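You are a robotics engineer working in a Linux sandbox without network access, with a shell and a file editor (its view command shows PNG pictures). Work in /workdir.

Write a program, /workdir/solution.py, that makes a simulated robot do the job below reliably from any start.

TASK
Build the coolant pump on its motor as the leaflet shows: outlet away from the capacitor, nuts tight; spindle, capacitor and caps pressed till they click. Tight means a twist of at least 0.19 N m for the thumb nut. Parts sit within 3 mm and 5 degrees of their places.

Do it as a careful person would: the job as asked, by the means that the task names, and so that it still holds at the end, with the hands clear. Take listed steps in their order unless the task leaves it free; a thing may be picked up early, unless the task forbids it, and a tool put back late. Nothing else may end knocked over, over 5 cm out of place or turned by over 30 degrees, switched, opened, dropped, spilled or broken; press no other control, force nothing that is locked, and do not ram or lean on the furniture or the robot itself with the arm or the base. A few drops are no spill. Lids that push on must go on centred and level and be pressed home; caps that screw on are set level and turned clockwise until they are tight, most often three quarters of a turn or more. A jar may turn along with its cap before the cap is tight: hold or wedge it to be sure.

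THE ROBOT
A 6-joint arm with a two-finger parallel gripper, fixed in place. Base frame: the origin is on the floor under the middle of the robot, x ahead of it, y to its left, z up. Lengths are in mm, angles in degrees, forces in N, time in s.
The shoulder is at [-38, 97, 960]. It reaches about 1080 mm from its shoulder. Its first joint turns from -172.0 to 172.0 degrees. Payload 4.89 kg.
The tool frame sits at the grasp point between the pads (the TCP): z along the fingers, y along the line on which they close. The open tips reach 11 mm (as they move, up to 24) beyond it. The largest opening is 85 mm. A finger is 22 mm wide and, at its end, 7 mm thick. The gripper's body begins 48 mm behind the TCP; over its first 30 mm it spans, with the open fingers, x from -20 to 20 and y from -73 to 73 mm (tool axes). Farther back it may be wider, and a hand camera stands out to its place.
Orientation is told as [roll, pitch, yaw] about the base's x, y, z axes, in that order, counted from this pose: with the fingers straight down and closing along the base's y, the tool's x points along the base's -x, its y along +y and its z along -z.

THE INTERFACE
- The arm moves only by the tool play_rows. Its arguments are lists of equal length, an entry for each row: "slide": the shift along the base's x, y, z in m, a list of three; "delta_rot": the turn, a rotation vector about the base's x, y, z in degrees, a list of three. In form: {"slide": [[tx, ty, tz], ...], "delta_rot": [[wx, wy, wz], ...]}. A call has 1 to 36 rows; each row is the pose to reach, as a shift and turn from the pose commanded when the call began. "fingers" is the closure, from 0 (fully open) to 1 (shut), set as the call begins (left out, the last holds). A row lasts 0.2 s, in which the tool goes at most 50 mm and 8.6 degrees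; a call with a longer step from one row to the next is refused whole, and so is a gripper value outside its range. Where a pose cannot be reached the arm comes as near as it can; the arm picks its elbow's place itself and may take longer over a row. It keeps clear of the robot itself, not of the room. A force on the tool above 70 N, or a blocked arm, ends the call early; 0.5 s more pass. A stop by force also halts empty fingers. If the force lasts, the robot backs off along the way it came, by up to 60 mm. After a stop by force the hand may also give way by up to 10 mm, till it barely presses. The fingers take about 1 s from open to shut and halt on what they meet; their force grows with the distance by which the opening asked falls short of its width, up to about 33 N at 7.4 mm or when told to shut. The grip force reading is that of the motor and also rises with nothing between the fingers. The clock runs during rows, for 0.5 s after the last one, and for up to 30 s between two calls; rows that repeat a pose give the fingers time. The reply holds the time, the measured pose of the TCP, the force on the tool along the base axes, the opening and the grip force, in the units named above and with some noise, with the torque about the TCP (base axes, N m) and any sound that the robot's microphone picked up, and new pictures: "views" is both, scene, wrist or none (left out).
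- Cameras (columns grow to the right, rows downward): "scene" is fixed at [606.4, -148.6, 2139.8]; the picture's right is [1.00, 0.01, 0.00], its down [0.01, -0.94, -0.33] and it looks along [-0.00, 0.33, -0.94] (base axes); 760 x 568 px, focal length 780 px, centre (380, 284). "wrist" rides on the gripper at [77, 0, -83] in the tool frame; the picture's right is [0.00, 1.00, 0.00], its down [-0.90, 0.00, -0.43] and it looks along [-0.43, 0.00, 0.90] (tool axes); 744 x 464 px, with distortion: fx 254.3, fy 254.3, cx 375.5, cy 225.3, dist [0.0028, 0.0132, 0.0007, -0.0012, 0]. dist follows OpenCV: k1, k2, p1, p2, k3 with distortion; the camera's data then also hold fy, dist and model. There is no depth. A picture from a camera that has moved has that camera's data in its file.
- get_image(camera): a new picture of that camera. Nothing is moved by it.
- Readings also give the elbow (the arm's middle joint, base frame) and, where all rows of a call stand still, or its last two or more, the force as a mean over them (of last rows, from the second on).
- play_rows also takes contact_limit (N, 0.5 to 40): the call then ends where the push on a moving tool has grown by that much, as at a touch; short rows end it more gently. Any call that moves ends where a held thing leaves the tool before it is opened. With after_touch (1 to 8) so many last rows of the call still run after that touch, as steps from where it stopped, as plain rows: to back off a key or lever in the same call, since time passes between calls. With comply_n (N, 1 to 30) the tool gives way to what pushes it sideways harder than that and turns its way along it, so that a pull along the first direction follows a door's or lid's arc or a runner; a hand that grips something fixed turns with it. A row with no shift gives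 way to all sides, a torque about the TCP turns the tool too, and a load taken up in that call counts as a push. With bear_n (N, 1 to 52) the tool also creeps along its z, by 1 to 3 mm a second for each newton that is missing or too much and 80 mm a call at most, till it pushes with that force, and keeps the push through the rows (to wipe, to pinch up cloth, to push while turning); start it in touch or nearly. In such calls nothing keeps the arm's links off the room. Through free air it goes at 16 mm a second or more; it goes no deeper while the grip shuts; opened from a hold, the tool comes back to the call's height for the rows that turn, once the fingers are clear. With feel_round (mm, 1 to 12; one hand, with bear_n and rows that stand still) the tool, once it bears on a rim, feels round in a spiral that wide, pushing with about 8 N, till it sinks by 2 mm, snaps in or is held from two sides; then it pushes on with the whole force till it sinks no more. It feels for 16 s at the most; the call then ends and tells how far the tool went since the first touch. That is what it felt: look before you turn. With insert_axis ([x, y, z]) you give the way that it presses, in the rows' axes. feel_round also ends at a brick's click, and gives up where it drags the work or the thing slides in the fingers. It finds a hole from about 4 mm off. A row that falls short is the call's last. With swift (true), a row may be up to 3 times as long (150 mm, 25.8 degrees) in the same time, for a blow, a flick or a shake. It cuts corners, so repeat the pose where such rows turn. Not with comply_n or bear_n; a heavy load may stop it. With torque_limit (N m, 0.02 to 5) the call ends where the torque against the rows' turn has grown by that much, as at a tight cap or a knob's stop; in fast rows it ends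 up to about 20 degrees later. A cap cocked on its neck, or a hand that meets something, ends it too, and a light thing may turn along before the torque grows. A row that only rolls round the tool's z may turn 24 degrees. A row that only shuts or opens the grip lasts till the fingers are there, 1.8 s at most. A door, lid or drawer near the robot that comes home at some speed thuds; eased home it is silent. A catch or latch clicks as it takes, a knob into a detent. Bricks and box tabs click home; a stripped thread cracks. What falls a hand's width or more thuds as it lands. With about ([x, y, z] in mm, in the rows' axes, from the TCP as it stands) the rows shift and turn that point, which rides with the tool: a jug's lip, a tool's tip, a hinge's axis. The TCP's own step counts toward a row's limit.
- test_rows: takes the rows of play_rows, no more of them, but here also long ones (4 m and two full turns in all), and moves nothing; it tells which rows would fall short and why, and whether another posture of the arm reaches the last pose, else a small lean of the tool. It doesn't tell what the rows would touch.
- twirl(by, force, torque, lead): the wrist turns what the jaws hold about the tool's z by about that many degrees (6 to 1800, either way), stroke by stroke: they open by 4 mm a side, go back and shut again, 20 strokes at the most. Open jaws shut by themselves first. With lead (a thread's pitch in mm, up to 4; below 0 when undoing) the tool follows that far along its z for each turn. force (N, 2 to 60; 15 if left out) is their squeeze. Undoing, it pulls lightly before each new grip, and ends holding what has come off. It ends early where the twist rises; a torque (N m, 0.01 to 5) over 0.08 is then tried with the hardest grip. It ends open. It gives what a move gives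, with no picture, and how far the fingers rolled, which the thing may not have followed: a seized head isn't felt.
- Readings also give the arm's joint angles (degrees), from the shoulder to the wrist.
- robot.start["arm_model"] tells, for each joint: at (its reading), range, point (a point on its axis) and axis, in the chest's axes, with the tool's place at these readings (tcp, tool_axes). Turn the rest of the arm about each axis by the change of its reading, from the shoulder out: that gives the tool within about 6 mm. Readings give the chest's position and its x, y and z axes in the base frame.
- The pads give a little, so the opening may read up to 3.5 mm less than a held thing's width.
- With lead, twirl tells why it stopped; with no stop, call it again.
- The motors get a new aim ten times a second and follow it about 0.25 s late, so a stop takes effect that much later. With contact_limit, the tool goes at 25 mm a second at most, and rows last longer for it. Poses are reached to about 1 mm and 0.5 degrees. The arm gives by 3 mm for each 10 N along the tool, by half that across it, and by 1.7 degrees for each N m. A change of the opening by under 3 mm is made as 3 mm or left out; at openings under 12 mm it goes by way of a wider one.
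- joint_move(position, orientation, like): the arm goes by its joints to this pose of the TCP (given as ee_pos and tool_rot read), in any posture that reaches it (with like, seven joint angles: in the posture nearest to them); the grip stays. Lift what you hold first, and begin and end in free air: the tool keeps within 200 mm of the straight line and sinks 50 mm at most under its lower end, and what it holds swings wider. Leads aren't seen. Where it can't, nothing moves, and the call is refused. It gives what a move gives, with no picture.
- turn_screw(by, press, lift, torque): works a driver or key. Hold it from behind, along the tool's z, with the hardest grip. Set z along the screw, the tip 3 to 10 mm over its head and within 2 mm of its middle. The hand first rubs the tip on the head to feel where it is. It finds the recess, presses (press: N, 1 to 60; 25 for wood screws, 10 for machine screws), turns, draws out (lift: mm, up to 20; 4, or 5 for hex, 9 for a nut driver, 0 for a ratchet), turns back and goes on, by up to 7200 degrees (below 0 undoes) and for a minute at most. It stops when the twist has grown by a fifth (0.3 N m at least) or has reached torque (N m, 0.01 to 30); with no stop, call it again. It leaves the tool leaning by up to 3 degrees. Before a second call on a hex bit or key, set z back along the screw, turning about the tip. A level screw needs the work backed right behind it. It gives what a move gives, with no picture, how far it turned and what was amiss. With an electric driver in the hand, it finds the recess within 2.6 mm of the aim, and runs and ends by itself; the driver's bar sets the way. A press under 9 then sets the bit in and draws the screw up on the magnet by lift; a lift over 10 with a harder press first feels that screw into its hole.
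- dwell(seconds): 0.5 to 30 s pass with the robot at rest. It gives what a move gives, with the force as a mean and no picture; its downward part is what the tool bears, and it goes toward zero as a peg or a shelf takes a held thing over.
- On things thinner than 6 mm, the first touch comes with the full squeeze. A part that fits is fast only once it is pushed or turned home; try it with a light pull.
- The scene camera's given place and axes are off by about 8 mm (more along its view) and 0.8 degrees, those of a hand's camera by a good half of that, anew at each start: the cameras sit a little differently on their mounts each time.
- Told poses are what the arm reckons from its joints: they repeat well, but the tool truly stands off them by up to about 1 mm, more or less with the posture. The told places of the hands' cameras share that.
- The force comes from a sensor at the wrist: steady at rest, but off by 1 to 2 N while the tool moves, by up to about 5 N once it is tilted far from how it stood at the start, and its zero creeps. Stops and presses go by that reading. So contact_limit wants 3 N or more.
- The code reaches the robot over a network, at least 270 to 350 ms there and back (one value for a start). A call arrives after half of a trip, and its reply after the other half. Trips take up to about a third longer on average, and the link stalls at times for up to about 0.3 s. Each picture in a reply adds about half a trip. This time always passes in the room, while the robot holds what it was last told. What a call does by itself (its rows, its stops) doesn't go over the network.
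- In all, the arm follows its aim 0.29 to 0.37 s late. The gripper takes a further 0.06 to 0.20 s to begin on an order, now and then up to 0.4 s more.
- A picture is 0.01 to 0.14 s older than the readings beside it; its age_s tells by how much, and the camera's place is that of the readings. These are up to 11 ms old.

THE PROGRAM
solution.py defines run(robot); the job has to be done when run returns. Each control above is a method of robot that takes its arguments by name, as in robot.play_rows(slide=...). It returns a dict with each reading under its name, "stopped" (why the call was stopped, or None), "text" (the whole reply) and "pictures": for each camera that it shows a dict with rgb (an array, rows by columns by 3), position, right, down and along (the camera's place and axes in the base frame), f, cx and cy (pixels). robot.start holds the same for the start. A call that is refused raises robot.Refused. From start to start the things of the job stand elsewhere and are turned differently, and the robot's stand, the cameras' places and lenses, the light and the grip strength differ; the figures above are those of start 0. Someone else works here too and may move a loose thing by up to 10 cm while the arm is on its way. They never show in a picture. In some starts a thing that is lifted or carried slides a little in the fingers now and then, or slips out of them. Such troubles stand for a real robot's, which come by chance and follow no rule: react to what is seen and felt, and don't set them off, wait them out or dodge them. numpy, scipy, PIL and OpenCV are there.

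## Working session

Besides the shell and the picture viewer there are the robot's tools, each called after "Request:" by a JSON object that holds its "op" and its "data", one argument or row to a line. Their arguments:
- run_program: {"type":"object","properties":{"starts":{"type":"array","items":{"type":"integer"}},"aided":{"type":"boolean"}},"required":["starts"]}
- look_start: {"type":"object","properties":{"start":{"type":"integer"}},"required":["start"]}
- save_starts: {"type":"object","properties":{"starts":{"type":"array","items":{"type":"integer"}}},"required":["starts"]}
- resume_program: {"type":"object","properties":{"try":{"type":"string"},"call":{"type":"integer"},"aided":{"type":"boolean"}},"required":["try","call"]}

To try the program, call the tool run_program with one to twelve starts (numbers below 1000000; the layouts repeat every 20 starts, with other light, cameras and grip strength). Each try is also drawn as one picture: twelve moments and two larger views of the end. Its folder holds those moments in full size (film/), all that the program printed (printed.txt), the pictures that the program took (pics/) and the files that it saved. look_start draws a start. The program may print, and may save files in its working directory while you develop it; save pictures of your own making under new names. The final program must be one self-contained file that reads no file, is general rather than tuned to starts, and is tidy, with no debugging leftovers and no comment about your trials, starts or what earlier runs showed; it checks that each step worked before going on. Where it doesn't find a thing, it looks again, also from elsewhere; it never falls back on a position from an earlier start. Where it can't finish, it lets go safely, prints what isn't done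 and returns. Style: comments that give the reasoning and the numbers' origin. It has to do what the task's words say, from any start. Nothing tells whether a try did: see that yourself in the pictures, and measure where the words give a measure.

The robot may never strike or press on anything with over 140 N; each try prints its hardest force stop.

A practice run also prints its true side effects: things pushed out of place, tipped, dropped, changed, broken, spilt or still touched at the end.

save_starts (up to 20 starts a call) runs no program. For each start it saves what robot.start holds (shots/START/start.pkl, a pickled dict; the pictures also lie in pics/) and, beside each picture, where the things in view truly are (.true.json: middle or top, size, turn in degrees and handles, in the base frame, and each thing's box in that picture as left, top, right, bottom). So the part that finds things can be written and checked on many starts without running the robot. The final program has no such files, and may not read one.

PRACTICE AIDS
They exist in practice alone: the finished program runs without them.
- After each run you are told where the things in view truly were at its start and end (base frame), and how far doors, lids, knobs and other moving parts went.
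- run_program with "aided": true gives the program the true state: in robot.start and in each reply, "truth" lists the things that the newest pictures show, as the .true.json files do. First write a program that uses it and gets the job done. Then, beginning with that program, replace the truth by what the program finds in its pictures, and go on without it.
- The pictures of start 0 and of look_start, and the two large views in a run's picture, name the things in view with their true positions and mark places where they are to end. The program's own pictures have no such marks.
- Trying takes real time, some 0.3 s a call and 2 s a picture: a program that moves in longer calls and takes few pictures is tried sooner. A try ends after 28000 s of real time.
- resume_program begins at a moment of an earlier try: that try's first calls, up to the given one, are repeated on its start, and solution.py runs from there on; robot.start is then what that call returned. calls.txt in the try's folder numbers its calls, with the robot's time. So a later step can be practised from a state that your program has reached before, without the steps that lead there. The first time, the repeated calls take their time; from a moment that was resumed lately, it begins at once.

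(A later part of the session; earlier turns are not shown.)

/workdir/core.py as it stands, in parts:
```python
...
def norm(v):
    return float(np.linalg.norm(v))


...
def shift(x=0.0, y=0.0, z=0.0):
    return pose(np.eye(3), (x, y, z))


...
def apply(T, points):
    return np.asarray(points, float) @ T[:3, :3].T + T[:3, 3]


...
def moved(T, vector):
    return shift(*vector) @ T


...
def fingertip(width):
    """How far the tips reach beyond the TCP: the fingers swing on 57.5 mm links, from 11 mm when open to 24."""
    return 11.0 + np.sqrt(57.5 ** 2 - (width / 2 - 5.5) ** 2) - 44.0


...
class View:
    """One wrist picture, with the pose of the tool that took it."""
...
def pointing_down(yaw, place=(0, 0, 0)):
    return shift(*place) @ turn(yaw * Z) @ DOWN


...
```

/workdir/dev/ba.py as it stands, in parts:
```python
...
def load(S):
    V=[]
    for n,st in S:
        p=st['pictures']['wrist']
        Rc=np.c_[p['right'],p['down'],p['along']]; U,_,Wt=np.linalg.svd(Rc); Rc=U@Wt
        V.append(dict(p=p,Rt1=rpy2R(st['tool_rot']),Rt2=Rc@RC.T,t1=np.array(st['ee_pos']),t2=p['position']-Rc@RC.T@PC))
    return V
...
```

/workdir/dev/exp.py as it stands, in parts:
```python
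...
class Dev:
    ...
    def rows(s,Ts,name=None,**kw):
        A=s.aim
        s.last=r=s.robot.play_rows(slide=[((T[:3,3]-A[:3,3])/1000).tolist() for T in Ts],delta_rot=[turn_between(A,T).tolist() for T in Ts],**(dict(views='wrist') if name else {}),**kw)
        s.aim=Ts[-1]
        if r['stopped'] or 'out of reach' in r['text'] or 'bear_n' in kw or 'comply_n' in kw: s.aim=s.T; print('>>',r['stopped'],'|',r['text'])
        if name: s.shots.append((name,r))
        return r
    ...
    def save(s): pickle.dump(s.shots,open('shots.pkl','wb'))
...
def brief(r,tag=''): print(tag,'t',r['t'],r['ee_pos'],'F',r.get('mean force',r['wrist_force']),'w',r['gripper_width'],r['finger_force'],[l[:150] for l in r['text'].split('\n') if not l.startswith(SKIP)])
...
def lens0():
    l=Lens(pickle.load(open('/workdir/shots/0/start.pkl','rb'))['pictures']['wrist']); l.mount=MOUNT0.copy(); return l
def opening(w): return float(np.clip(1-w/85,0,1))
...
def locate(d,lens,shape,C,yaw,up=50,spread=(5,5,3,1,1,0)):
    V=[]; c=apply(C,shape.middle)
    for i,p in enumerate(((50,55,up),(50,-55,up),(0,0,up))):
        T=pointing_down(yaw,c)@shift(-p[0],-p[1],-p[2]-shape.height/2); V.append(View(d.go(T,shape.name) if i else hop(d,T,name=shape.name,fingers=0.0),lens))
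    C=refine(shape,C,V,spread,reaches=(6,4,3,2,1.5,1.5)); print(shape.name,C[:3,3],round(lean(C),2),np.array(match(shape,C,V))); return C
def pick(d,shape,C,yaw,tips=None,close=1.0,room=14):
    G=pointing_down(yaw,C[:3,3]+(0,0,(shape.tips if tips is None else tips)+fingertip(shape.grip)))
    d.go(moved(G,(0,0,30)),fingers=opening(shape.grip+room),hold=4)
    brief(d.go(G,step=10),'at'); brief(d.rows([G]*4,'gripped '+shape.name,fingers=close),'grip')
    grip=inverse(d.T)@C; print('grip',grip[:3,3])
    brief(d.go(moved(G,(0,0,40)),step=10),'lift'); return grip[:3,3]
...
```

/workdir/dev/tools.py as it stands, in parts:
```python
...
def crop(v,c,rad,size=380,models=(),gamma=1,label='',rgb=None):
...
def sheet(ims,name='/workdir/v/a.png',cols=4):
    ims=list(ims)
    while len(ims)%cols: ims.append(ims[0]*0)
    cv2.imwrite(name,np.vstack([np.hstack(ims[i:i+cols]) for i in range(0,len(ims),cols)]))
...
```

Request:
{"op": "resume_program", "data": {
  "try": "008_start0",
  "call": 20,
  "aided": true
}}

```text
start 0: the program ran to its end; ended at 207 s after 70 calls; force stops 0; side effects: none; picture: runs/009_start0/film.png
truly, at the start (base frame, mm): pump motor middle [582.0, 394.0, 816.0], turned -45.0 degrees; magnet can middle [450.0, 734.0, 760.0], turned -134.0 degrees; thrust washer middle [371.0, 475.0, 761.0], turned -38.0 degrees; magnet impeller middle [521.0, 524.0, 758.0], turned -145.0 degrees; thrust washer middle [323.0, 512.0, 761.0], turned -38.0 degrees; casing seal middle [371.0, 646.0, 762.0], turned -38.0 degrees; pump casing middle [927.0, 164.0, 787.0], turned 47.0 degrees; ceramic spindle middle [407.0, 522.0, 782.0], turned -38.0 degrees; thumb nut middle [804.0, 344.0, 752.0], turned -142.0 degrees; thumb nut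 middle [453.0, 264.0, 747.0], turned -2.0 degrees; thumb nut middle [694.0, 33.0, 747.0], turned -13.0 degrees; thumb nut middle [734.0, 430.0, 747.0], turned 30.0 degrees; port cap middle [818.0, 49.0, 754.0], turned -108.0 degrees; port cap middle [605.0, 236.0, 748.0], turned -39.0 degrees; motor capacitor middle [193.0, 552.0, 752.0], turned -81.0 degrees; parts board middle [369.0, 571.0, 761.0], turned -38.0 degrees
truly, at the end (base frame, mm): pump motor middle [582.0, 394.0, 816.0], turned -45.0 degrees; magnet can middle [594.0, 382.0, 834.0], turned -157.0 degrees; magnet impeller middle [594.0, 382.0, 855.0], turned -145.0 degrees; thrust washer middle [594.0, 382.0, 874.0], turned -47.0 degrees; casing seal middle [371.0, 646.0, 762.0], turned -38.0 degrees; pump casing middle [927.0, 164.0, 787.0], turned 47.0 degrees; ceramic spindle middle [594.0, 382.0, 846.0], turned -44.0 degrees; thumb nut middle [804.0, 344.0, 752.0], turned -142.0 degrees; thumb nut middle [453.0, 264.0, 747.0], turned -2.0 degrees; thumb nut middle [694.0, 33.0, 747.0], turned -13.0 degrees; thumb nut middle [734.0, 430.0, 747.0], turned 30.0 degrees; port cap middle [818.0, 49.0, 754.0], turned -108.0 degrees; port cap middle [605.0, 236.0, 748.0], turned -39.0 degrees; motor capacitor middle [193.0, 552.0, 752.0], turned -81.0 degrees; parts board middle [805.0, 188.0, 748.0], turned -53.0 degrees; parts board middle [369.0, 571.0, 761.0], turned -38.0 degrees
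4  1.3 ]
push t 96.7 [594.6, 381.9, 883.0] F [-1.6, -1.11, 10.65] w 5.9 31.2 []
rest [ 0.52 -0.04  1.3 ]
push t 98.4 [594.6, 381.9, 883.0] F [-2.5, -1.58, 14.91] w 5.9 30.9 []
rest [ 0.52 -0.04  1.3 ]
push t 100.1 [594.6, 381.9, 883.0] F [-3.33, -1.89, 19.19] w 5.9 31.2 []
rest [ 0.52 -0.04  1.3 ]
back t 101.9 [594.6, 382.0, 889.7] F [0.71, 0.78, -0.86] w 5.9 31.2 []
open t 104.2 [594.6, 382.0, 889.8] F [0.81, 0.89, -0.86] w 19.9 0.1 []
up t 106.1 [594.4, 382.0, 931.6] F [0.3, 0.28, -0.8] w 19.9 0.1 []
thrust washer [370.62 475.08 759.66] 0.21 [  0.74 117.68]
at t 120.7 [371.0, 474.8, 783.0] F [0.55, 0.68, -0.15] w 31.8 0.0 []
grip t 122.9 [371.0, 474.8, 783.1] F [0.53, 0.6, 0.07] w 17.8 33.0 []
grip [-0.03  0.43 23.44]
lift t 125.2 [370.8, 474.6, 823.5] F [-0.1, 0.84, -0.63] w 17.8 32.9 []
[ 0.34 -0.16 -0.43 -0.21 -0.07  0.3 ]
down t 135.9 [594.4, 382.3, 879.0] F [0.3, -0.2, 1.0] w 17.8 32.5 []
rest [ 0.44  0.24 -0.53]
open t 138.0 [594.4, 382.3, 879.1] F [0.2, -0.09, 0.6] w 27.6 0.0 []
up t 139.9 [593.9, 382.2, 929.6] F [0.17, 0.17, -0.52] w 27.6 0.1 []
impeller [521.05 524.64 739.47] 0.36 [  0.74 157.92]
at t 153.9 [521.0, 524.3, 789.0] F [0.78, 1.03, -0.6] w 56.0 0.1 []
grip t 156.1 [521.0, 524.3, 789.1] F [0.76, 1.08, -0.34] w 41.3 31.8 []
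grip [-0.1   0.11 49.64]
lift t 158.4 [521.1, 524.4, 828.9] F [0.14, 0.72, -1.17] w 41.3 32.1 []
[ 0.41  0.26 -0.63  0.    0.    0.3 ]
down t 168.4 [594.1, 382.2, 917.9] F [0.6, 1.0, -0.2] w 41.3 31.9 ["stopped in row 8: the force on the tool changed by as much as was asked; the commanded pose now lies on the row's line, as far along as the tool got"]
rest [ 0.41 -0.04 40.67]
open t 170.7 [594.1, 382.2, 917.9] F [0.49, 0.91, -0.04] w 54.2 0.0 []
up t 172.4 [593.0, 382.5, 927.1] F [-0.04, -0.18, -0.38] w 54.2 0.1 []
thrust washer [323.44 511.95 759.6 ] 0.09 [  0.73 111.87]
at t 187.5 [322.7, 511.6, 783.2] F [0.5, 0.92, 0.1] w 31.8 0.1 []
grip t 189.8 [322.7, 511.6, 783.4] F [0.47, 1.12, 0.38] w 17.8 33.0 []
grip [-0.73 -0.45 23.8 ]
lift t 192.1 [322.6, 511.8, 823.4] F [0.14, 0.57, -0.5] w 17.8 32.8 []
[ 0.55 -0.19  6.61  0.35 -0.21  0.1 ]
down t 202.2 [592.9, 382.1, 896.9] F [-0.1, 0.5, 1.8] w 17.8 32.9 ["stopped in row 12: the force on the tool changed by as much as was asked; the commanded pose now lies on the row's line, as far along as the tool got"]
rest [ 0.05 -0.09  9.21]
open t 204.5 [592.8, 382.1, 896.6] F [0.02, 0.82, 0.21] w 27.6 0.1 []
up t 206.4 [591.7, 382.0, 937.2] F [-0.16, 0.23, -0.32] w 27.6 0.1 []
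```

```bash
cd /workdir; head -30 runs/009_start0/printed.txt; cat runs/009_start0/calls.txt | cut -c1-150 | sed -n 20,72p; cat > t0.py <<'E'
from dev.tools import *
from dev.exp import *
S=pickle.load(open(sys.argv[1]+'/shots.pkl','rb')); lens=lens0()
sel=[(n,View(r,lens)) for n,r in S if n in sys.argv[2].split(',')]
sheet([crop(v,apply(M0,(0,0,120)),60,label=n,size=300) for n,v in sel][:20],cols=5)
E
python3 t0.py runs/009_start0 over,pushed,released,in,low
```

```text
spindle [407.53 522.49 752.99] 0.07 [ 0.49 39.4 ]
at t 71.8 [407.9, 522.0, 819.1] F [0.31, 0.73, -0.37] w 20.3 0.0 []
grip t 73.9 [407.9, 522.0, 819.1] F [0.3, 0.5, -0.2] w 5.9 31.3 []
grip [-0.04  0.6  66.11]
lift t 76.2 [408.0, 522.1, 859.1] F [0.56, 0.11, -0.38] w 5.9 31.1 []
[ 0.22 -0.44 -0.1   0.14 -0.14 -0.4 ]
down t 86.2 [594.3, 381.8, 890.2] F [0.2, -0.2, 0.8] w 5.9 32.1 ["stopped in row 5: the force on the tool changed by as much as was asked; the commanded pose now lies on the row's line, as far along as the tool got"]
rest [ 0.22 -0.14  8.5 ]
push t 88.0 [594.3, 381.8, 889.8] F [-0.14, -0.56, 3.43] w 5.9 31.3 []
rest [ 0.22 -0.14  8.1 ]
push t 89.7 [594.4, 381.8, 888.9] F [-0.94, -0.99, 7.02] w 5.9 31.5 []
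rest [ 0.32 -0.14  7.2 ]
push t 91.4 [594.4, 381.9, 887.6] F [-1.15, -1.19, 8.35] w 5.9 30.9 []
rest [ 0.32 -0.04  5.9 ]
push t 93.2 [594.4, 381.7, 887.0] F [-1.93, -1.42, 11.36] w 5.9 31.4 []
rest [ 0.32 -0.24  5.3 ]
push t 94.9 [594.6, 381.8, 883.0] F [-0.7, -0.67, 6.94] w 5.9 30.9 ['heard: snap']
rest [ 0.52 -0.14  1.3 ]
push t 96.7 [594.6, 381.9, 883.0] F [-1.6, -1.11, 10.65] w 5.9 31.2 []
rest [ 0.52 -0.04  1.3 ]
push t 98.4 [594.6, 381.9, 883.0] F [-2.5, -1.58, 14.91] w 5.9 30.9 []
rest [ 0.52 -0.04  1.3 ]
push t 100.1 [594.6, 381.9, 883.0] F [-3.33, -1.89, 19.19] w 5.9 31.2 []
rest [ 0.52 -0.04  1.3 ]
back t 101.9 [594.6, 382.0, 889.7] F [0.71, 0.78, -0.86] w 5.9 31.2 []
open t 104.2 [594.6, 382.0, 889.8] F [0.81, 0.89, -0.86] w 19.9 0.1 []
up t 106.1 [594.4, 382.0, 931.6] F [0.3, 0.28, -0.8] w 19.9 0.1 []
thrust washer [370.62 475.08 759.66] 0.21 [  0.74 117.68]
at t 120.7 [371.0, 474.8, 783.0] F [0.55, 0.68, -0.15] w 31.8 0.0 []
grip t 122.9 [371.0, 474.8, 783.1] F [0.53, 0.6, 0.07] w 17.8 33.0 []
20 56.3 s play_rows
21 57.8 s play_rows
22 60.7 s play_rows
23 63.7 s play_rows
24 65.8 s play_rows
25 67.7 s play_rows
26 69.8 s play_rows
27 71.8 s play_rows
28 73.9 s play_rows
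29 76.2 s play_rows
30 78.0 s play_rows
31 80.1 s play_rows
32 82.0 s play_rows
33 84.4 s play_rows
34 86.2 s play_rows
35 88.0 s play_rows
36 89.7 s play_rows
37 91.4 s play_rows
38 93.2 s play_rows
39 94.9 s play_rows
40 96.7 s play_rows
41 98.4 s play_rows
42 100.1 s play_rows
43 101.9 s play_rows
44 104.2 s play_rows
45 106.1 s play_rows
46 107.6 s play_rows
47 109.5 s play_rows
48 111.9 s play_rows
49 114.0 s play_rows
50 115.9 s play_rows
51 118.8 s play_rows
52 120.7 s play_rows
53 122.9 s play_rows
54 125.2 s play_rows
55 127.1 s play_rows
56 129.5 s play_rows
57 131.4 s play_rows
58 135.9 s play_rows
59 138.0 s play_rows
60 139.9 s play_rows
61 141.6 s play_rows
62 143.5 s play_rows
63 145.8 s play_rows
64 147.9 s play_rows
65 149.8 s play_rows
66 152.0 s play_rows
67 153.9 s play_rows
68 156.1 s play_rows
69 158.4 s play_rows
70 160.3 s play_rows
71 162.9 s play_rows
72 165.7 s play_rows
```

View /workdir/v/a.png

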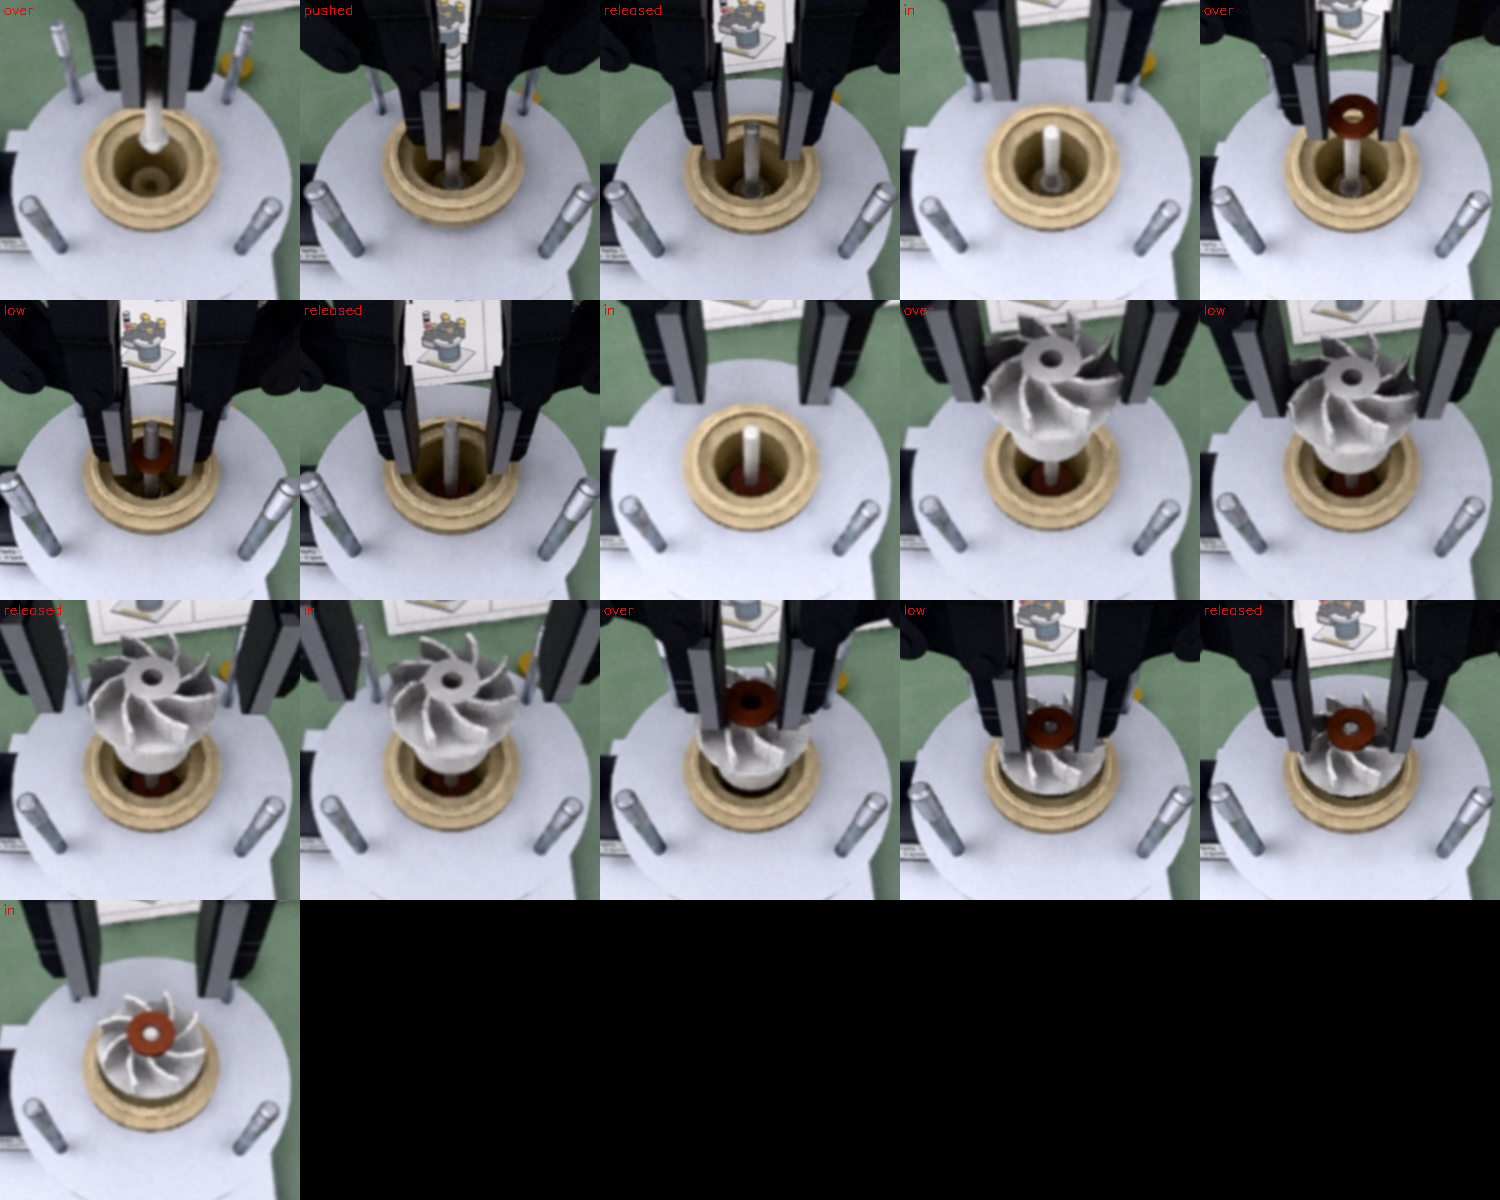

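```bash
cd /workdir; sed -n 72,80p runs/009_start0/calls.txt; cat > solution.py <<'E'
import sys; sys.path.insert(0,'/workdir')
from dev.exp import *
def run(robot):
    d=Dev(robot); lens=lens0(); M=M0; brief(d.last)
    g=np.array([-0.1,0.11,49.64])
    P=pointing_down(45,M[:3,3]+(0,0,89.5))@shift(*-g)
    for k in range(48,-6,-3):
        brief(d.go(moved(P,(0,0,k)),hold=3),k); print('   rest',d.T[:3,3]-P[:3,3],d.last['moment'],d.last['tool_rot'])
        if d.last['wrist_force'][2]>30: break
    d.go(d.T,'pushed')
    brief(d.rows([d.aim]*4,'released',fingers=opening(54)),'open')
    brief(d.go(moved(P,(0,0,50)),'in'),'up')
    d.save()
E
```

```text
72 165.7 s play_rows
73 168.4 s play_rows
74 170.7 s play_rows
75 172.4 s play_rows
76 174.1 s play_rows
77 176.2 s play_rows
78 178.6 s play_rows
79 180.7 s play_rows
80 182.6 s play_rows
```

Request:
{"op": "resume_program", "data": {
  "try": "009_start0",
  "call": 72,
  "aided": true
}}

```text
start 0: the program ran to its end; ended at 203 s after 21 calls; force stops 0; side effects: none; picture: runs/010_start0/film.png
truly, at the start (base frame, mm): pump motor middle [582.0, 394.0, 816.0], turned -45.0 degrees; magnet can middle [450.0, 734.0, 760.0], turned -134.0 degrees; thrust washer middle [371.0, 475.0, 761.0], turned -38.0 degrees; magnet impeller middle [521.0, 524.0, 758.0], turned -145.0 degrees; thrust washer middle [323.0, 512.0, 761.0], turned -38.0 degrees; casing seal middle [371.0, 646.0, 762.0], turned -38.0 degrees; pump casing middle [927.0, 164.0, 787.0], turned 47.0 degrees; ceramic spindle middle [407.0, 522.0, 782.0], turned -38.0 degrees; thumb nut middle [804.0, 344.0, 752.0], turned -142.0 degrees; thumb nut middle [453.0, 264.0, 747.0], turned -2.0 degrees; thumb nut middle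 [694.0, 33.0, 747.0], turned -13.0 degrees; thumb nut middle [734.0, 430.0, 747.0], turned 30.0 degrees; port cap middle [818.0, 49.0, 754.0], turned -108.0 degrees; port cap middle [605.0, 236.0, 748.0], turned -39.0 degrees; motor capacitor middle [193.0, 552.0, 752.0], turned -81.0 degrees; parts board middle [369.0, 571.0, 761.0], turned -38.0 degrees
truly, at the end (base frame, mm): pump motor middle [582.0, 394.0, 816.0], turned -45.0 degrees; magnet can middle [594.0, 382.0, 834.0], turned -157.0 degrees; magnet impeller middle [594.0, 382.0, 852.0], turned -145.0 degrees; thrust washer middle [323.0, 512.0, 761.0], turned -38.0 degrees; casing seal middle [371.0, 646.0, 762.0], turned -38.0 degrees; pump casing middle [927.0, 164.0, 787.0], turned 47.0 degrees; ceramic spindle middle [594.0, 382.0, 846.0], turned -43.0 degrees; thumb nut middle [804.0, 344.0, 752.0], turned -142.0 degrees; thumb nut middle [453.0, 264.0, 747.0], turned -2.0 degrees; thumb nut middle [694.0, 33.0, 747.0], turned -13.0 degrees; thumb nut middle [734.0, 430.0, 747.0], turned 30.0 degrees; port cap middle [818.0, 49.0, 754.0], turned -108.0 degrees; port cap middle [605.0, 236.0, 748.0], turned -39.0 degrees; motor capacitor middle [193.0, 552.0, 752.0], turned -81.0 degrees; parts board middle [805.0, 188.0, 748.0], turned -53.0 degrees; leaflet middle [905.0, 504.0, 873.0], turned -33.0 degrees

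   rest [ 0.31  0.16 48.27] [-0.16, 0.05, 0.01] [0.0, 0.0, 44.8]
45 t 169.4 [593.9, 382.5, 924.3] F [0.3, 0.1, -0.86] w 41.3 31.9 []
   rest [ 0.21  0.26 45.07] [-0.01, 0.03, 0.02] [0.0, 0.0, 44.8]
42 t 171.2 [594.0, 382.4, 921.3] F [0.57, 0.27, -0.49] w 41.3 32.0 []
   rest [ 0.31  0.16 42.07] [-0.06, 0.05, 0.02] [0.0, 0.0, 44.8]
39 t 172.9 [594.0, 382.4, 919.1] F [0.56, 0.56, 1.68] w 41.3 32.2 []
   rest [ 0.31  0.16 39.87] [-0.02, 0.08, 0.03] [0.0, 0.0, 44.8]
36 t 174.7 [594.1, 382.3, 917.9] F [0.36, 0.51, 3.93] w 41.3 31.8 []
   rest [ 0.41  0.06 38.67] [-0.07, 0.06, 0.02] [0.0, 0.0, 44.8]
33 t 176.4 [594.3, 382.5, 916.4] F [-0.13, 0.53, 7.35] w 41.3 31.7 []
   rest [ 0.61  0.26 37.17] [-0.12, 0.05, 0.0] [0.0, -0.1, 44.8]
30 t 178.1 [594.1, 381.9, 914.0] F [0.06, 0.57, 9.14] w 41.3 31.9 []
   rest [ 0.41 -0.34 34.77] [-0.01, 0.05, 0.01] [0.0, -0.2, 44.8]
27 t 179.9 [594.0, 382.3, 913.6] F [-0.01, 0.21, 13.26] w 41.3 32.2 []
   rest [ 0.31  0.06 34.37] [0.0, 0.02, 0.03] [-0.1, -0.3, 44.8]
24 t 181.6 [594.3, 382.6, 910.3] F [0.9, 0.87, 13.83] w 41.3 31.7 []
   rest [ 0.61  0.36 31.07] [-0.12, 0.08, 0.01] [-0.1, -0.3, 44.8]
21 t 183.3 [594.5, 382.6, 907.6] F [-0.29, 0.54, 14.32] w 41.3 31.9 []
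   rest [ 0.81  0.36 28.37] [-0.15, 0.07, 0.01] [-0.1, -0.2, 44.8]
18 t 185.1 [594.2, 382.9, 904.1] F [0.12, 0.71, 14.08] w 41.3 32.2 []
   rest [ 0.51  0.66 24.87] [-0.15, -0.01, 0.0] [-0.1, -0.3, 44.8]
15 t 186.8 [594.2, 382.4, 901.7] F [0.5, 1.01, 14.25] w 41.3 32.5 []
   rest [ 0.51  0.16 22.47] [-0.2, 0.09, 0.02] [-0.2, -0.3, 44.8]
12 t 188.6 [594.1, 382.8, 898.2] F [0.4, 0.83, 13.64] w 41.3 31.8 []
   rest [ 0.41  0.56 18.97] [-0.16, 0.04, 0.01] [-0.1, -0.3, 44.8]
9 t 190.3 [594.2, 382.2, 895.1] F [0.39, 1.66, 13.9] w 41.3 31.5 []
   rest [ 0.51 -0.04 15.87] [-0.13, 0.03, 0.01] [-0.1, -0.3, 44.8]
6 t 192.1 [594.0, 382.6, 892.7] F [0.36, 0.29, 14.0] w 41.3 32.0 []
   rest [ 0.31  0.36 13.47] [-0.1, 0.05, 0.02] [-0.1, -0.3, 44.8]
3 t 193.8 [594.1, 382.7, 889.2] F [0.07, -0.13, 13.72] w 41.3 31.9 []
   rest [0.41 0.46 9.97] [-0.08, 0.0, 0.01] [-0.1, -0.3, 44.8]
0 t 195.6 [594.5, 382.6, 886.7] F [-0.05, 0.06, 13.38] w 41.3 31.7 []
   rest [0.81 0.36 7.47] [-0.14, 0.07, 0.02] [-0.1, -0.2, 44.8]
-3 t 197.3 [594.3, 382.3, 883.6] F [0.6, 0.77, 13.17] w 41.3 31.7 []
   rest [0.61 0.06 4.37] [-0.01, 0.11, 0.02] [-0.1, -0.4, 44.8]
open t 201.2 [594.3, 382.3, 883.6] F [0.62, 0.22, -0.86] w 54.2 0.1 []
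up t 203.1 [593.5, 382.4, 929.5] F [-0.25, 0.07, -0.25] w 54.2 0.0 []
```

```bash
cd /workdir
cat > solution.py <<'E'
import sys; sys.path.insert(0,'/workdir')
from dev.exp import *
def run(robot):
    d=Dev(robot); lens=lens0(); M=M0; brief(d.last)
    P=pointing_down(45,M[:3,3]+(0,0,125.8+fingertip(9)))
    d.go(moved(P,(0,0,15)),fingers=opening(9),hold=5)
    brief(d.go(moved(P,(0,0,-25)),step=1.5,hold=0,contact_limit=35),'press'); print('rest',d.T[:3,3]-P[:3,3])
    d.go(moved(P,(0,0,40)),'in')
    C=locate(d,lens,WASHER,shift(323,512,760),52); g=pick(d,WASHER,C,52)
    P=pointing_down(45,M[:3,3]+(0,0,125.8))@shift(*-g)
    hop(d,moved(P,(0,0,16)),name='over'); print(d.err())
    brief(d.go(moved(P,(0,0,-3)),'low',step=1.5,hold=0,contact_limit=3),'down'); print('rest',d.T[:3,3]-P[:3,3])
    brief(d.rows([d.aim]*4,'released',fingers=opening(28)),'open')
    brief(d.go(moved(P,(0,0,50)),'in'),'up')
    C=locate(d,lens,SEAL,shift(371,646,760),52)
    # board x is at heading -38; closing axis across it -> yaw -38 or 142
    G=pointing_down(-38,C[:3,3]+(0,0,-1.0+fingertip(58)))
    d.go(moved(G,(0,0,30)),fingers=opening(70),hold=4)
    brief(d.go(G,'seal',step=10),'at')
    for w in (66,62,59,56,53): brief(d.rows([G]*4,'seal',fingers=opening(w)),w)
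    brief(d.go(moved(G,(0,0,40)),'seal',step=10),'lift')
    d.save()
E
```

```text
(no output)
```

Request:
{"op": "resume_program", "data": {
  "try": "010_start0",
  "call": 93,
  "aided": true
}}

```text
start 0: the program ran to its end; ended at 274 s after 31 calls; force stops 0; side effects: none; picture: runs/011_start0/film.png
truly, at the start (base frame, mm): pump motor middle [582.0, 394.0, 816.0], turned -45.0 degrees; magnet can middle [450.0, 734.0, 760.0], turned -134.0 degrees; thrust washer middle [371.0, 475.0, 761.0], turned -38.0 degrees; magnet impeller middle [521.0, 524.0, 758.0], turned -145.0 degrees; thrust washer middle [323.0, 512.0, 761.0], turned -38.0 degrees; casing seal middle [371.0, 646.0, 762.0], turned -38.0 degrees; pump casing middle [927.0, 164.0, 787.0], turned 47.0 degrees; ceramic spindle middle [407.0, 522.0, 782.0], turned -38.0 degrees; thumb nut middle [804.0, 344.0, 752.0], turned -142.0 degrees; thumb nut middle [453.0, 264.0, 747.0], turned -2.0 degrees; thumb nut middle [694.0, 33.0, 747.0], turned -13.0 degrees; thumb nut middle [734.0, 430.0, 747.0], turned 30.0 degrees; port cap middle [818.0, 49.0, 754.0], turned -108.0 degrees; port cap middle [605.0, 236.0, 748.0], turned -39.0 degrees; motor capacitor middle [193.0, 552.0, 752.0], turned -81.0 degrees; parts board middle [369.0, 571.0, 761.0], turned -38.0 degrees
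truly, at the end (base frame, mm): pump motor middle [582.0, 394.0, 816.0], turned -45.0 degrees; magnet can middle [594.0, 382.0, 834.0], turned -157.0 degrees; magnet impeller middle [594.0, 382.0, 848.0], turned -145.0 degrees; thrust washer middle [593.0, 381.0, 868.0], turned -45.0 degrees; casing seal middle [370.0, 645.0, 762.0], turned -38.0 degrees; pump casing middle [927.0, 164.0, 787.0], turned 47.0 degrees; thumb nut middle [804.0, 344.0, 752.0], turned -142.0 degrees; thumb nut middle [453.0, 264.0, 747.0], turned -2.0 degrees; thumb nut middle [694.0, 33.0, 747.0], turned -13.0 degrees; thumb nut middle [734.0, 430.0, 747.0], turned 30.0 degrees; port cap middle [818.0, 49.0, 754.0], turned -108.0 degrees; port cap middle [605.0, 236.0, 748.0], turned -39.0 degrees; motor capacitor middle [193.0, 552.0, 752.0], turned -81.0 degrees; parts board middle [369.0, 571.0, 761.0], turned -38.0 degrees; stock carton middle [516.0, 969.0, 770.0], turned -42.0 degrees
 t 203.1 [593.5, 382.4, 929.5] F [-0.25, 0.07, -0.25] w 54.2 0.0 []
press t 210.8 [594.2, 382.4, 890.2] F [-1.1, 0.4, 3.2] w 8.4 0.1 ["stopped in row 23: the force on the tool changed by as much as was asked; the commanded pose now lies on the row's line, as far along as the tool got"]
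rest [ 0.52  0.01 -0.18]
thrust washer [323.39 511.92 759.6 ] 0.36 [  0.7  102.29]
at t 227.5 [323.2, 511.4, 783.2] F [0.52, 0.8, -0.35] w 31.5 0.1 []
grip t 229.9 [323.2, 511.4, 783.3] F [0.5, 0.8, -0.2] w 17.8 33.0 []
grip [-0.36  0.25 23.7 ]
lift t 232.2 [323.0, 511.3, 822.6] F [0.12, 1.1, -1.12] w 17.8 32.7 []
[-0.4  -0.55 -1.09  0.14 -0.14  0.  ]
down t 241.2 [593.5, 381.2, 896.4] F [0.5, 0.8, -0.8] w 17.8 33.4 ["stopped in row 8: the force on the tool changed by as much as was asked; the commanded pose now lies on the row's line, as far along as the tool got"]
rest [-0.1  -0.75  6.81]
open t 243.6 [593.5, 381.2, 896.4] F [0.34, 0.74, -0.88] w 27.6 0.0 []
up t 245.5 [592.9, 382.1, 939.6] F [-0.13, 0.69, -0.56] w 27.6 0.0 []
seal [370.6  646.01 759.52] 0.3 [  0.75 350.57]
at t 262.1 [370.1, 646.4, 778.0] F [0.15, 0.92, -0.27] w 70.3 0.0 []
66 t 264.2 [370.1, 646.4, 778.1] F [0.01, 0.94, -0.14] w 66.5 0.0 []
62 t 266.1 [370.1, 646.4, 778.1] F [0.0, 0.94, -0.1] w 62.3 0.0 []
59 t 268.0 [370.1, 646.4, 778.1] F [-0.04, 0.92, -0.12] w 59.1 0.0 []
56 t 269.9 [370.1, 646.4, 778.1] F [-0.09, 0.89, -0.06] w 58.1 4.3 []
53 t 272.0 [370.1, 646.4, 778.3] F [-0.06, 0.9, 0.12] w 58.1 17.7 []
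lift t 273.4 [370.0, 646.4, 800.4] F [-0.2, 0.7, -1.0] w 51.4 0.0 ['stopped in row 3: the held thing left the tool; the commanded pose is now the measured one']
```

```bash
cd /workdir; cat > t0.py <<'E'
from dev.tools import *
from dev.exp import *
S=pickle.load(open(sys.argv[1]+'/shots.pkl','rb')); lens=lens0()
sel=[(n,View(r,lens)) for n,r in S if n in sys.argv[2].split(',')]
def c(v):
    m=apply(M0,(0,0,120))
    return m if norm((v.tool[:3,3]-m)[:2])<20 else apply(v.tool,(0,0,20))
sheet([crop(v,c(v),60,label=n,size=300) for n,v in sel][:20],cols=5)
E
python3 t0.py runs/011_start0 over,pushed,released,in,low,seal
```

```text
(no output)
```

View /workdir/v/a.png

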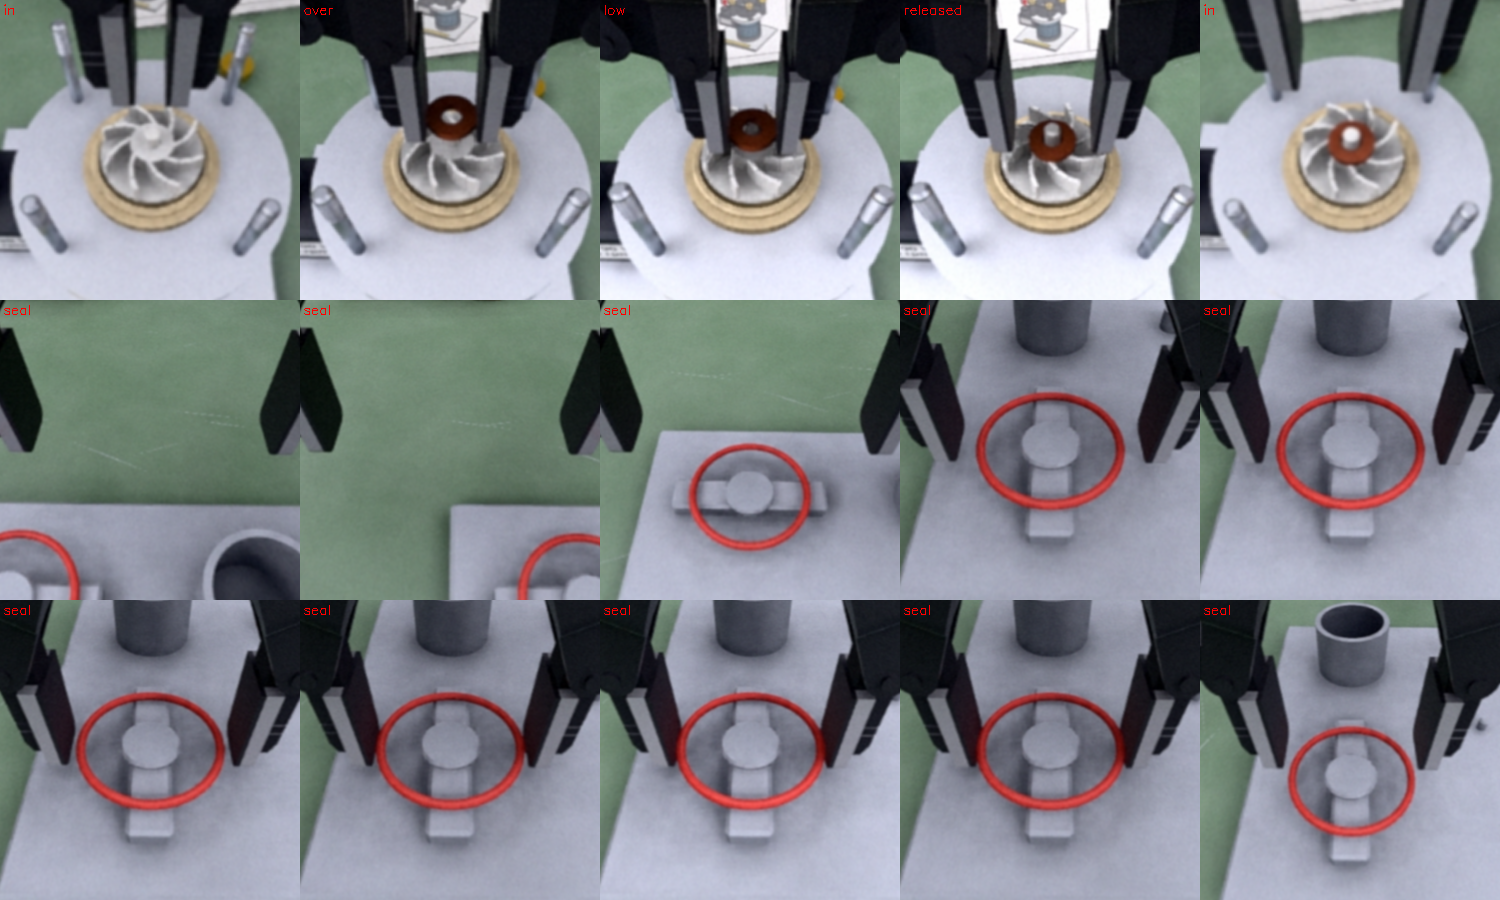

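```bash
cd /workdir; cat > solution.py <<'E'
import sys; sys.path.insert(0,'/workdir')
from dev.exp import *
def run(robot):
    d=Dev(robot); lens=lens0(); M=M0; brief(d.last)
    C=shift(370.2,645.5,759.5)
    for tips,close in ((-1,opening(53)),(-1,1.0),(-2.5,opening(53)),(-2.5,1.0)):
        G=pointing_down(-38,C[:3,3]+(0,0,tips+fingertip(58)))
        d.go(moved(G,(0,0,20)),fingers=opening(70),hold=4)
        brief(d.go(G,step=10),'at')
        brief(d.rows([G]*4,fingers=close),(tips,close))
        for z in (2,4,8,30):
            r=d.go(moved(G,(0,0,z)),'seal' if z==30 else None,step=10); brief(r,z)
            if r['stopped']: break
        d.go(G,step=10); d.rows([G]*3,fingers=opening(70))
    d.save()
E
```

```text
(no output)
```

Request:
{"op": "resume_program", "data": {
  "try": "011_start0",
  "call": 124,
  "aided": true
}}

```text
start 0: the program ran to its end; ended at 337 s after 33 calls; force stops 0; side effects: none; picture: runs/012_start0/film.png
truly, at the start (base frame, mm): pump motor middle [582.0, 394.0, 816.0], turned -45.0 degrees; magnet can middle [450.0, 734.0, 760.0], turned -134.0 degrees; thrust washer middle [371.0, 475.0, 761.0], turned -38.0 degrees; magnet impeller middle [521.0, 524.0, 758.0], turned -145.0 degrees; thrust washer middle [323.0, 512.0, 761.0], turned -38.0 degrees; casing seal middle [371.0, 646.0, 762.0], turned -38.0 degrees; pump casing middle [927.0, 164.0, 787.0], turned 47.0 degrees; ceramic spindle middle [407.0, 522.0, 782.0], turned -38.0 degrees; thumb nut middle [804.0, 344.0, 752.0], turned -142.0 degrees; thumb nut middle [453.0, 264.0, 747.0], turned -2.0 degrees; thumb nut middle [694.0, 33.0, 747.0], turned -13.0 degrees; thumb nut middle [734.0, 430.0, 747.0], turned 30.0 degrees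; port cap middle [818.0, 49.0, 754.0], turned -108.0 degrees; port cap middle [605.0, 236.0, 748.0], turned -39.0 degrees; motor capacitor middle [193.0, 552.0, 752.0], turned -81.0 degrees; parts board middle [369.0, 571.0, 761.0], turned -38.0 degrees
truly, at the end (base frame, mm): pump motor middle [582.0, 394.0, 816.0], turned -45.0 degrees; magnet can middle [594.0, 382.0, 834.0], turned -157.0 degrees; magnet impeller middle [594.0, 382.0, 848.0], turned -145.0 degrees; thrust washer middle [593.0, 381.0, 868.0], turned -45.0 degrees; casing seal middle [365.0, 622.0, 759.0], turned -12.0 degrees; pump casing middle [927.0, 164.0, 787.0], turned 47.0 degrees; thumb nut middle [804.0, 344.0, 752.0], turned -142.0 degrees; thumb nut middle [453.0, 264.0, 747.0], turned -2.0 degrees; thumb nut middle [694.0, 33.0, 747.0], turned -13.0 degrees; thumb nut middle [734.0, 430.0, 747.0], turned 30.0 degrees; port cap middle [818.0, 49.0, 754.0], turned -108.0 degrees; port cap middle [605.0, 236.0, 748.0], turned -39.0 degrees; parts board middle [368.0, 570.0, 761.0], turned -38.0 degrees; stock carton middle [516.0, 969.0, 770.0], turned -42.0 degrees
 t 273.4 [370.1, 646.4, 800.4] F [-0.2, 0.7, -1.0] w 51.4 0.1 ['stopped in row 3: the held thing left the tool; the commanded pose is now the measured one']
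at t 277.3 [370.0, 645.3, 777.7] F [0.35, 0.63, 0.03] w 70.7 0.0 []
(-1, 0.3764705882352941) t 279.4 [370.1, 645.3, 778.2] F [0.4, 0.45, 0.36] w 58.1 15.9 []
2 t 281.0 [370.3, 645.3, 780.1] F [-0.08, 0.7, -0.48] w 57.0 13.0 []
4 t 282.5 [370.3, 645.3, 783.6] F [-0.1, 0.11, 1.81] w 52.5 0.5 []
8 t 283.7 [370.3, 645.4, 785.7] F [-0.25, -0.36, -1.21] w 52.5 0.1 ['stopped in row 3: the held thing left the tool; the commanded pose is now the measured one']
at t 292.0 [370.4, 645.6, 777.9] F [0.14, 0.27, -0.47] w 70.3 0.1 []
(-1, 1.0) t 294.4 [370.4, 645.6, 778.2] F [0.11, 0.27, -0.25] w 58.1 32.6 []
2 t 297.0 [370.3, 645.3, 780.5] F [-0.22, 0.49, -0.72] w 54.2 29.6 []
4 t 298.6 [370.1, 645.7, 782.3] F [-0.21, 0.48, -0.11] w 39.9 0.9 ['stopped in row 3: the held thing left the tool; the commanded pose is now the measured one']
at t 307.1 [370.4, 645.4, 776.1] F [0.2, 0.2, -0.84] w 70.3 0.1 []
(-2.5, 0.3764705882352941) t 309.2 [370.4, 645.4, 776.2] F [0.05, 0.26, -0.65] w 53.5 0.1 []
2 t 310.8 [370.3, 645.3, 778.3] F [-0.17, 0.44, -0.95] w 53.5 0.1 []
4 t 312.3 [370.1, 645.2, 780.3] F [-0.5, -0.12, -0.98] w 53.5 0.2 []
8 t 313.8 [370.1, 645.3, 784.3] F [-0.42, 0.31, -1.18] w 53.5 0.2 []
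30 t 315.8 [370.3, 645.3, 806.2] F [-0.66, 0.7, -0.39] w 53.5 0.0 []
at t 323.5 [370.3, 645.2, 776.4] F [-0.46, 0.59, -0.87] w 70.3 0.0 []
(-2.5, 1.0) t 326.0 [370.3, 645.3, 776.6] F [-0.27, 0.89, -0.44] w 23.1 32.9 []
2 t 327.6 [370.2, 645.0, 777.0] F [-0.36, -0.12, -4.7] w 23.1 33.0 []
4 t 329.1 [370.1, 645.2, 778.9] F [-0.38, 0.43, -5.35] w 23.1 32.9 []
8 t 330.8 [370.5, 645.4, 782.9] F [-0.3, -0.11, -5.68] w 23.1 32.6 []
30 t 332.8 [370.6, 645.8, 807.0] F [-0.69, 0.23, -5.72] w 23.1 32.6 []
```

```bash
cd /workdir; cat > t0.py <<'E'
from dev.tools import *
from dev.exp import *
lens=lens0()
S=pickle.load(open('runs/011_start0/shots.pkl','rb'))+pickle.load(open('runs/012_start0/shots.pkl','rb'))
sel=[(r,View(r,lens)) for n,r in S if n=='seal'][3:]
ims=[]
for r,v in [sel[i] for i in (0,3,5,6,7,8)]:
    w=r['gripper_width']; t=fingertip(w)
    f=[Box((-11,s*w/2,t-1),(11,s*(w/2+7.5),t),True) for s in (-1,1)]
    v.fingers=[Box((0,0,-500),(1,1,-501))]
    for b in f: b.hides=lambda P,e:np.zeros(len(P),bool)
    ims.append(crop(v,apply(v.tool,(0,0,20)),45,label=w,size=500,gamma=.6,models=[(f,v.tool)]))
sheet(ims,cols=3)
E
python3 t0.py
```

```text
(no output)
```

View /workdir/v/a.png

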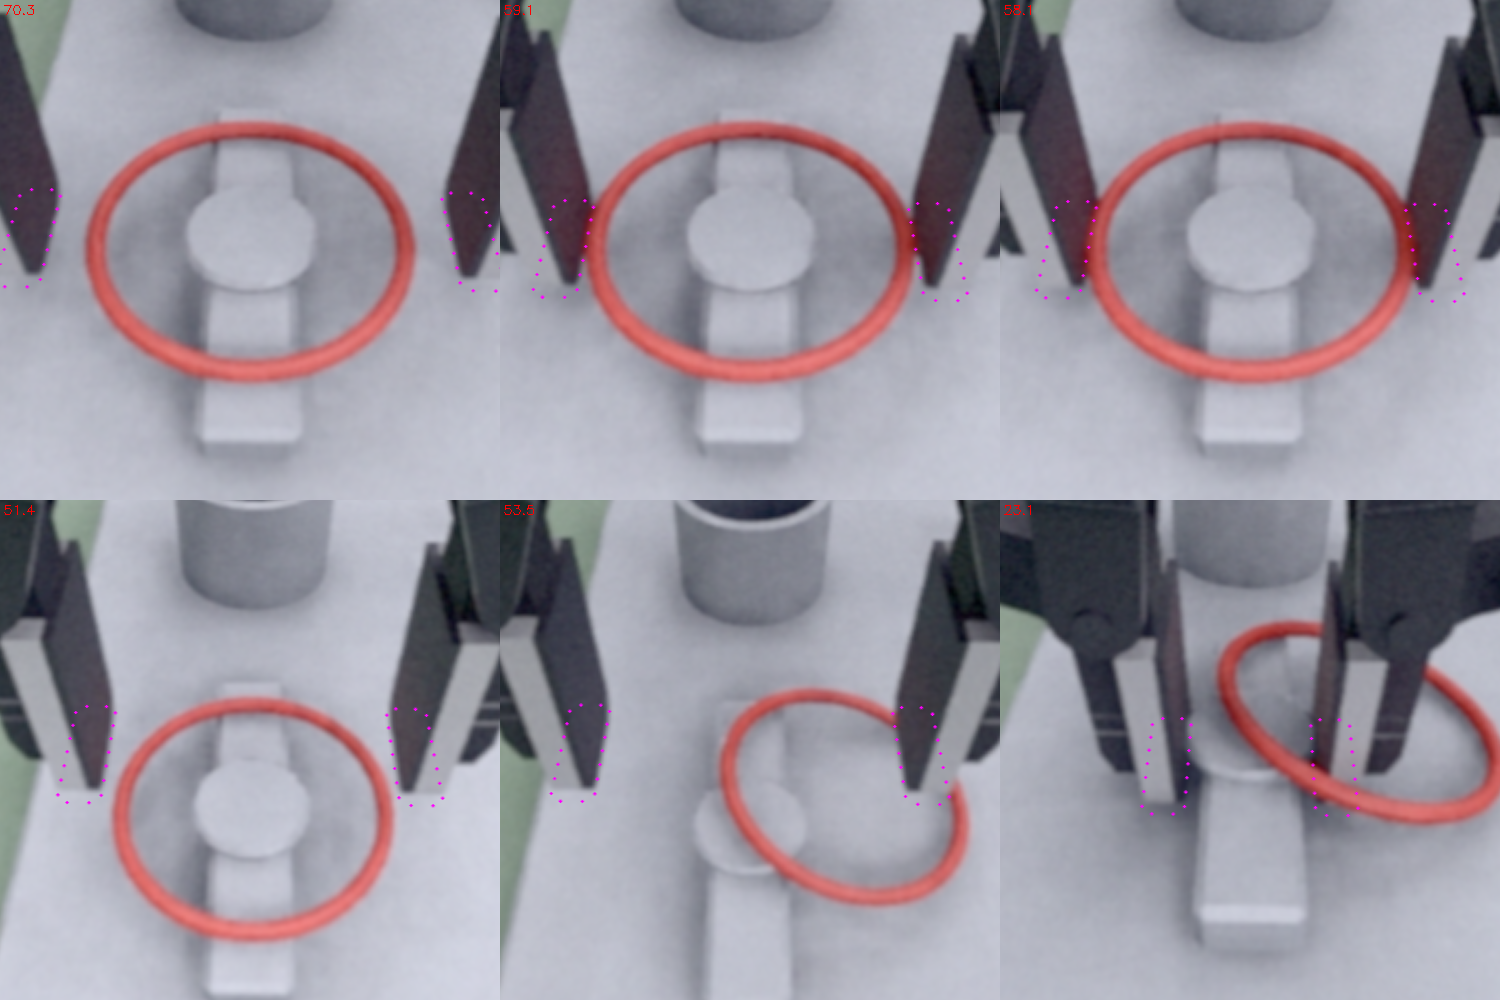

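```bash
cd /workdir; cat > solution.py <<'E'
import sys; sys.path.insert(0,'/workdir')
from dev.exp import *
def run(robot):
    d=Dev(robot); lens=lens0(); M=M0; brief(d.last)
    C=shift(370.2,645.5,759.5)
    for tips,close in ((-6,1.0),(-4,1.0),(-4,opening(54))):
        G=pointing_down(-38,C[:3,3]+(0,0,tips+fingertip(58)))
        d.go(moved(G,(0,0,20)),fingers=opening(70),hold=4)
        brief(d.go(G,step=10),'at')
        brief(d.rows([G]*4,fingers=close),(tips,close))
        for z in (2,4,30):
            r=d.go(moved(G,(0,0,z)),'seal' if z==30 else None,step=10); brief(r,z)
            if r['stopped']: break
        brief(d.rows([d.aim]*30,'seal'),'wait')
        d.go(G,step=10); d.rows([G]*3,fingers=opening(70))
    d.save()
E
```

```text
(no output)
```

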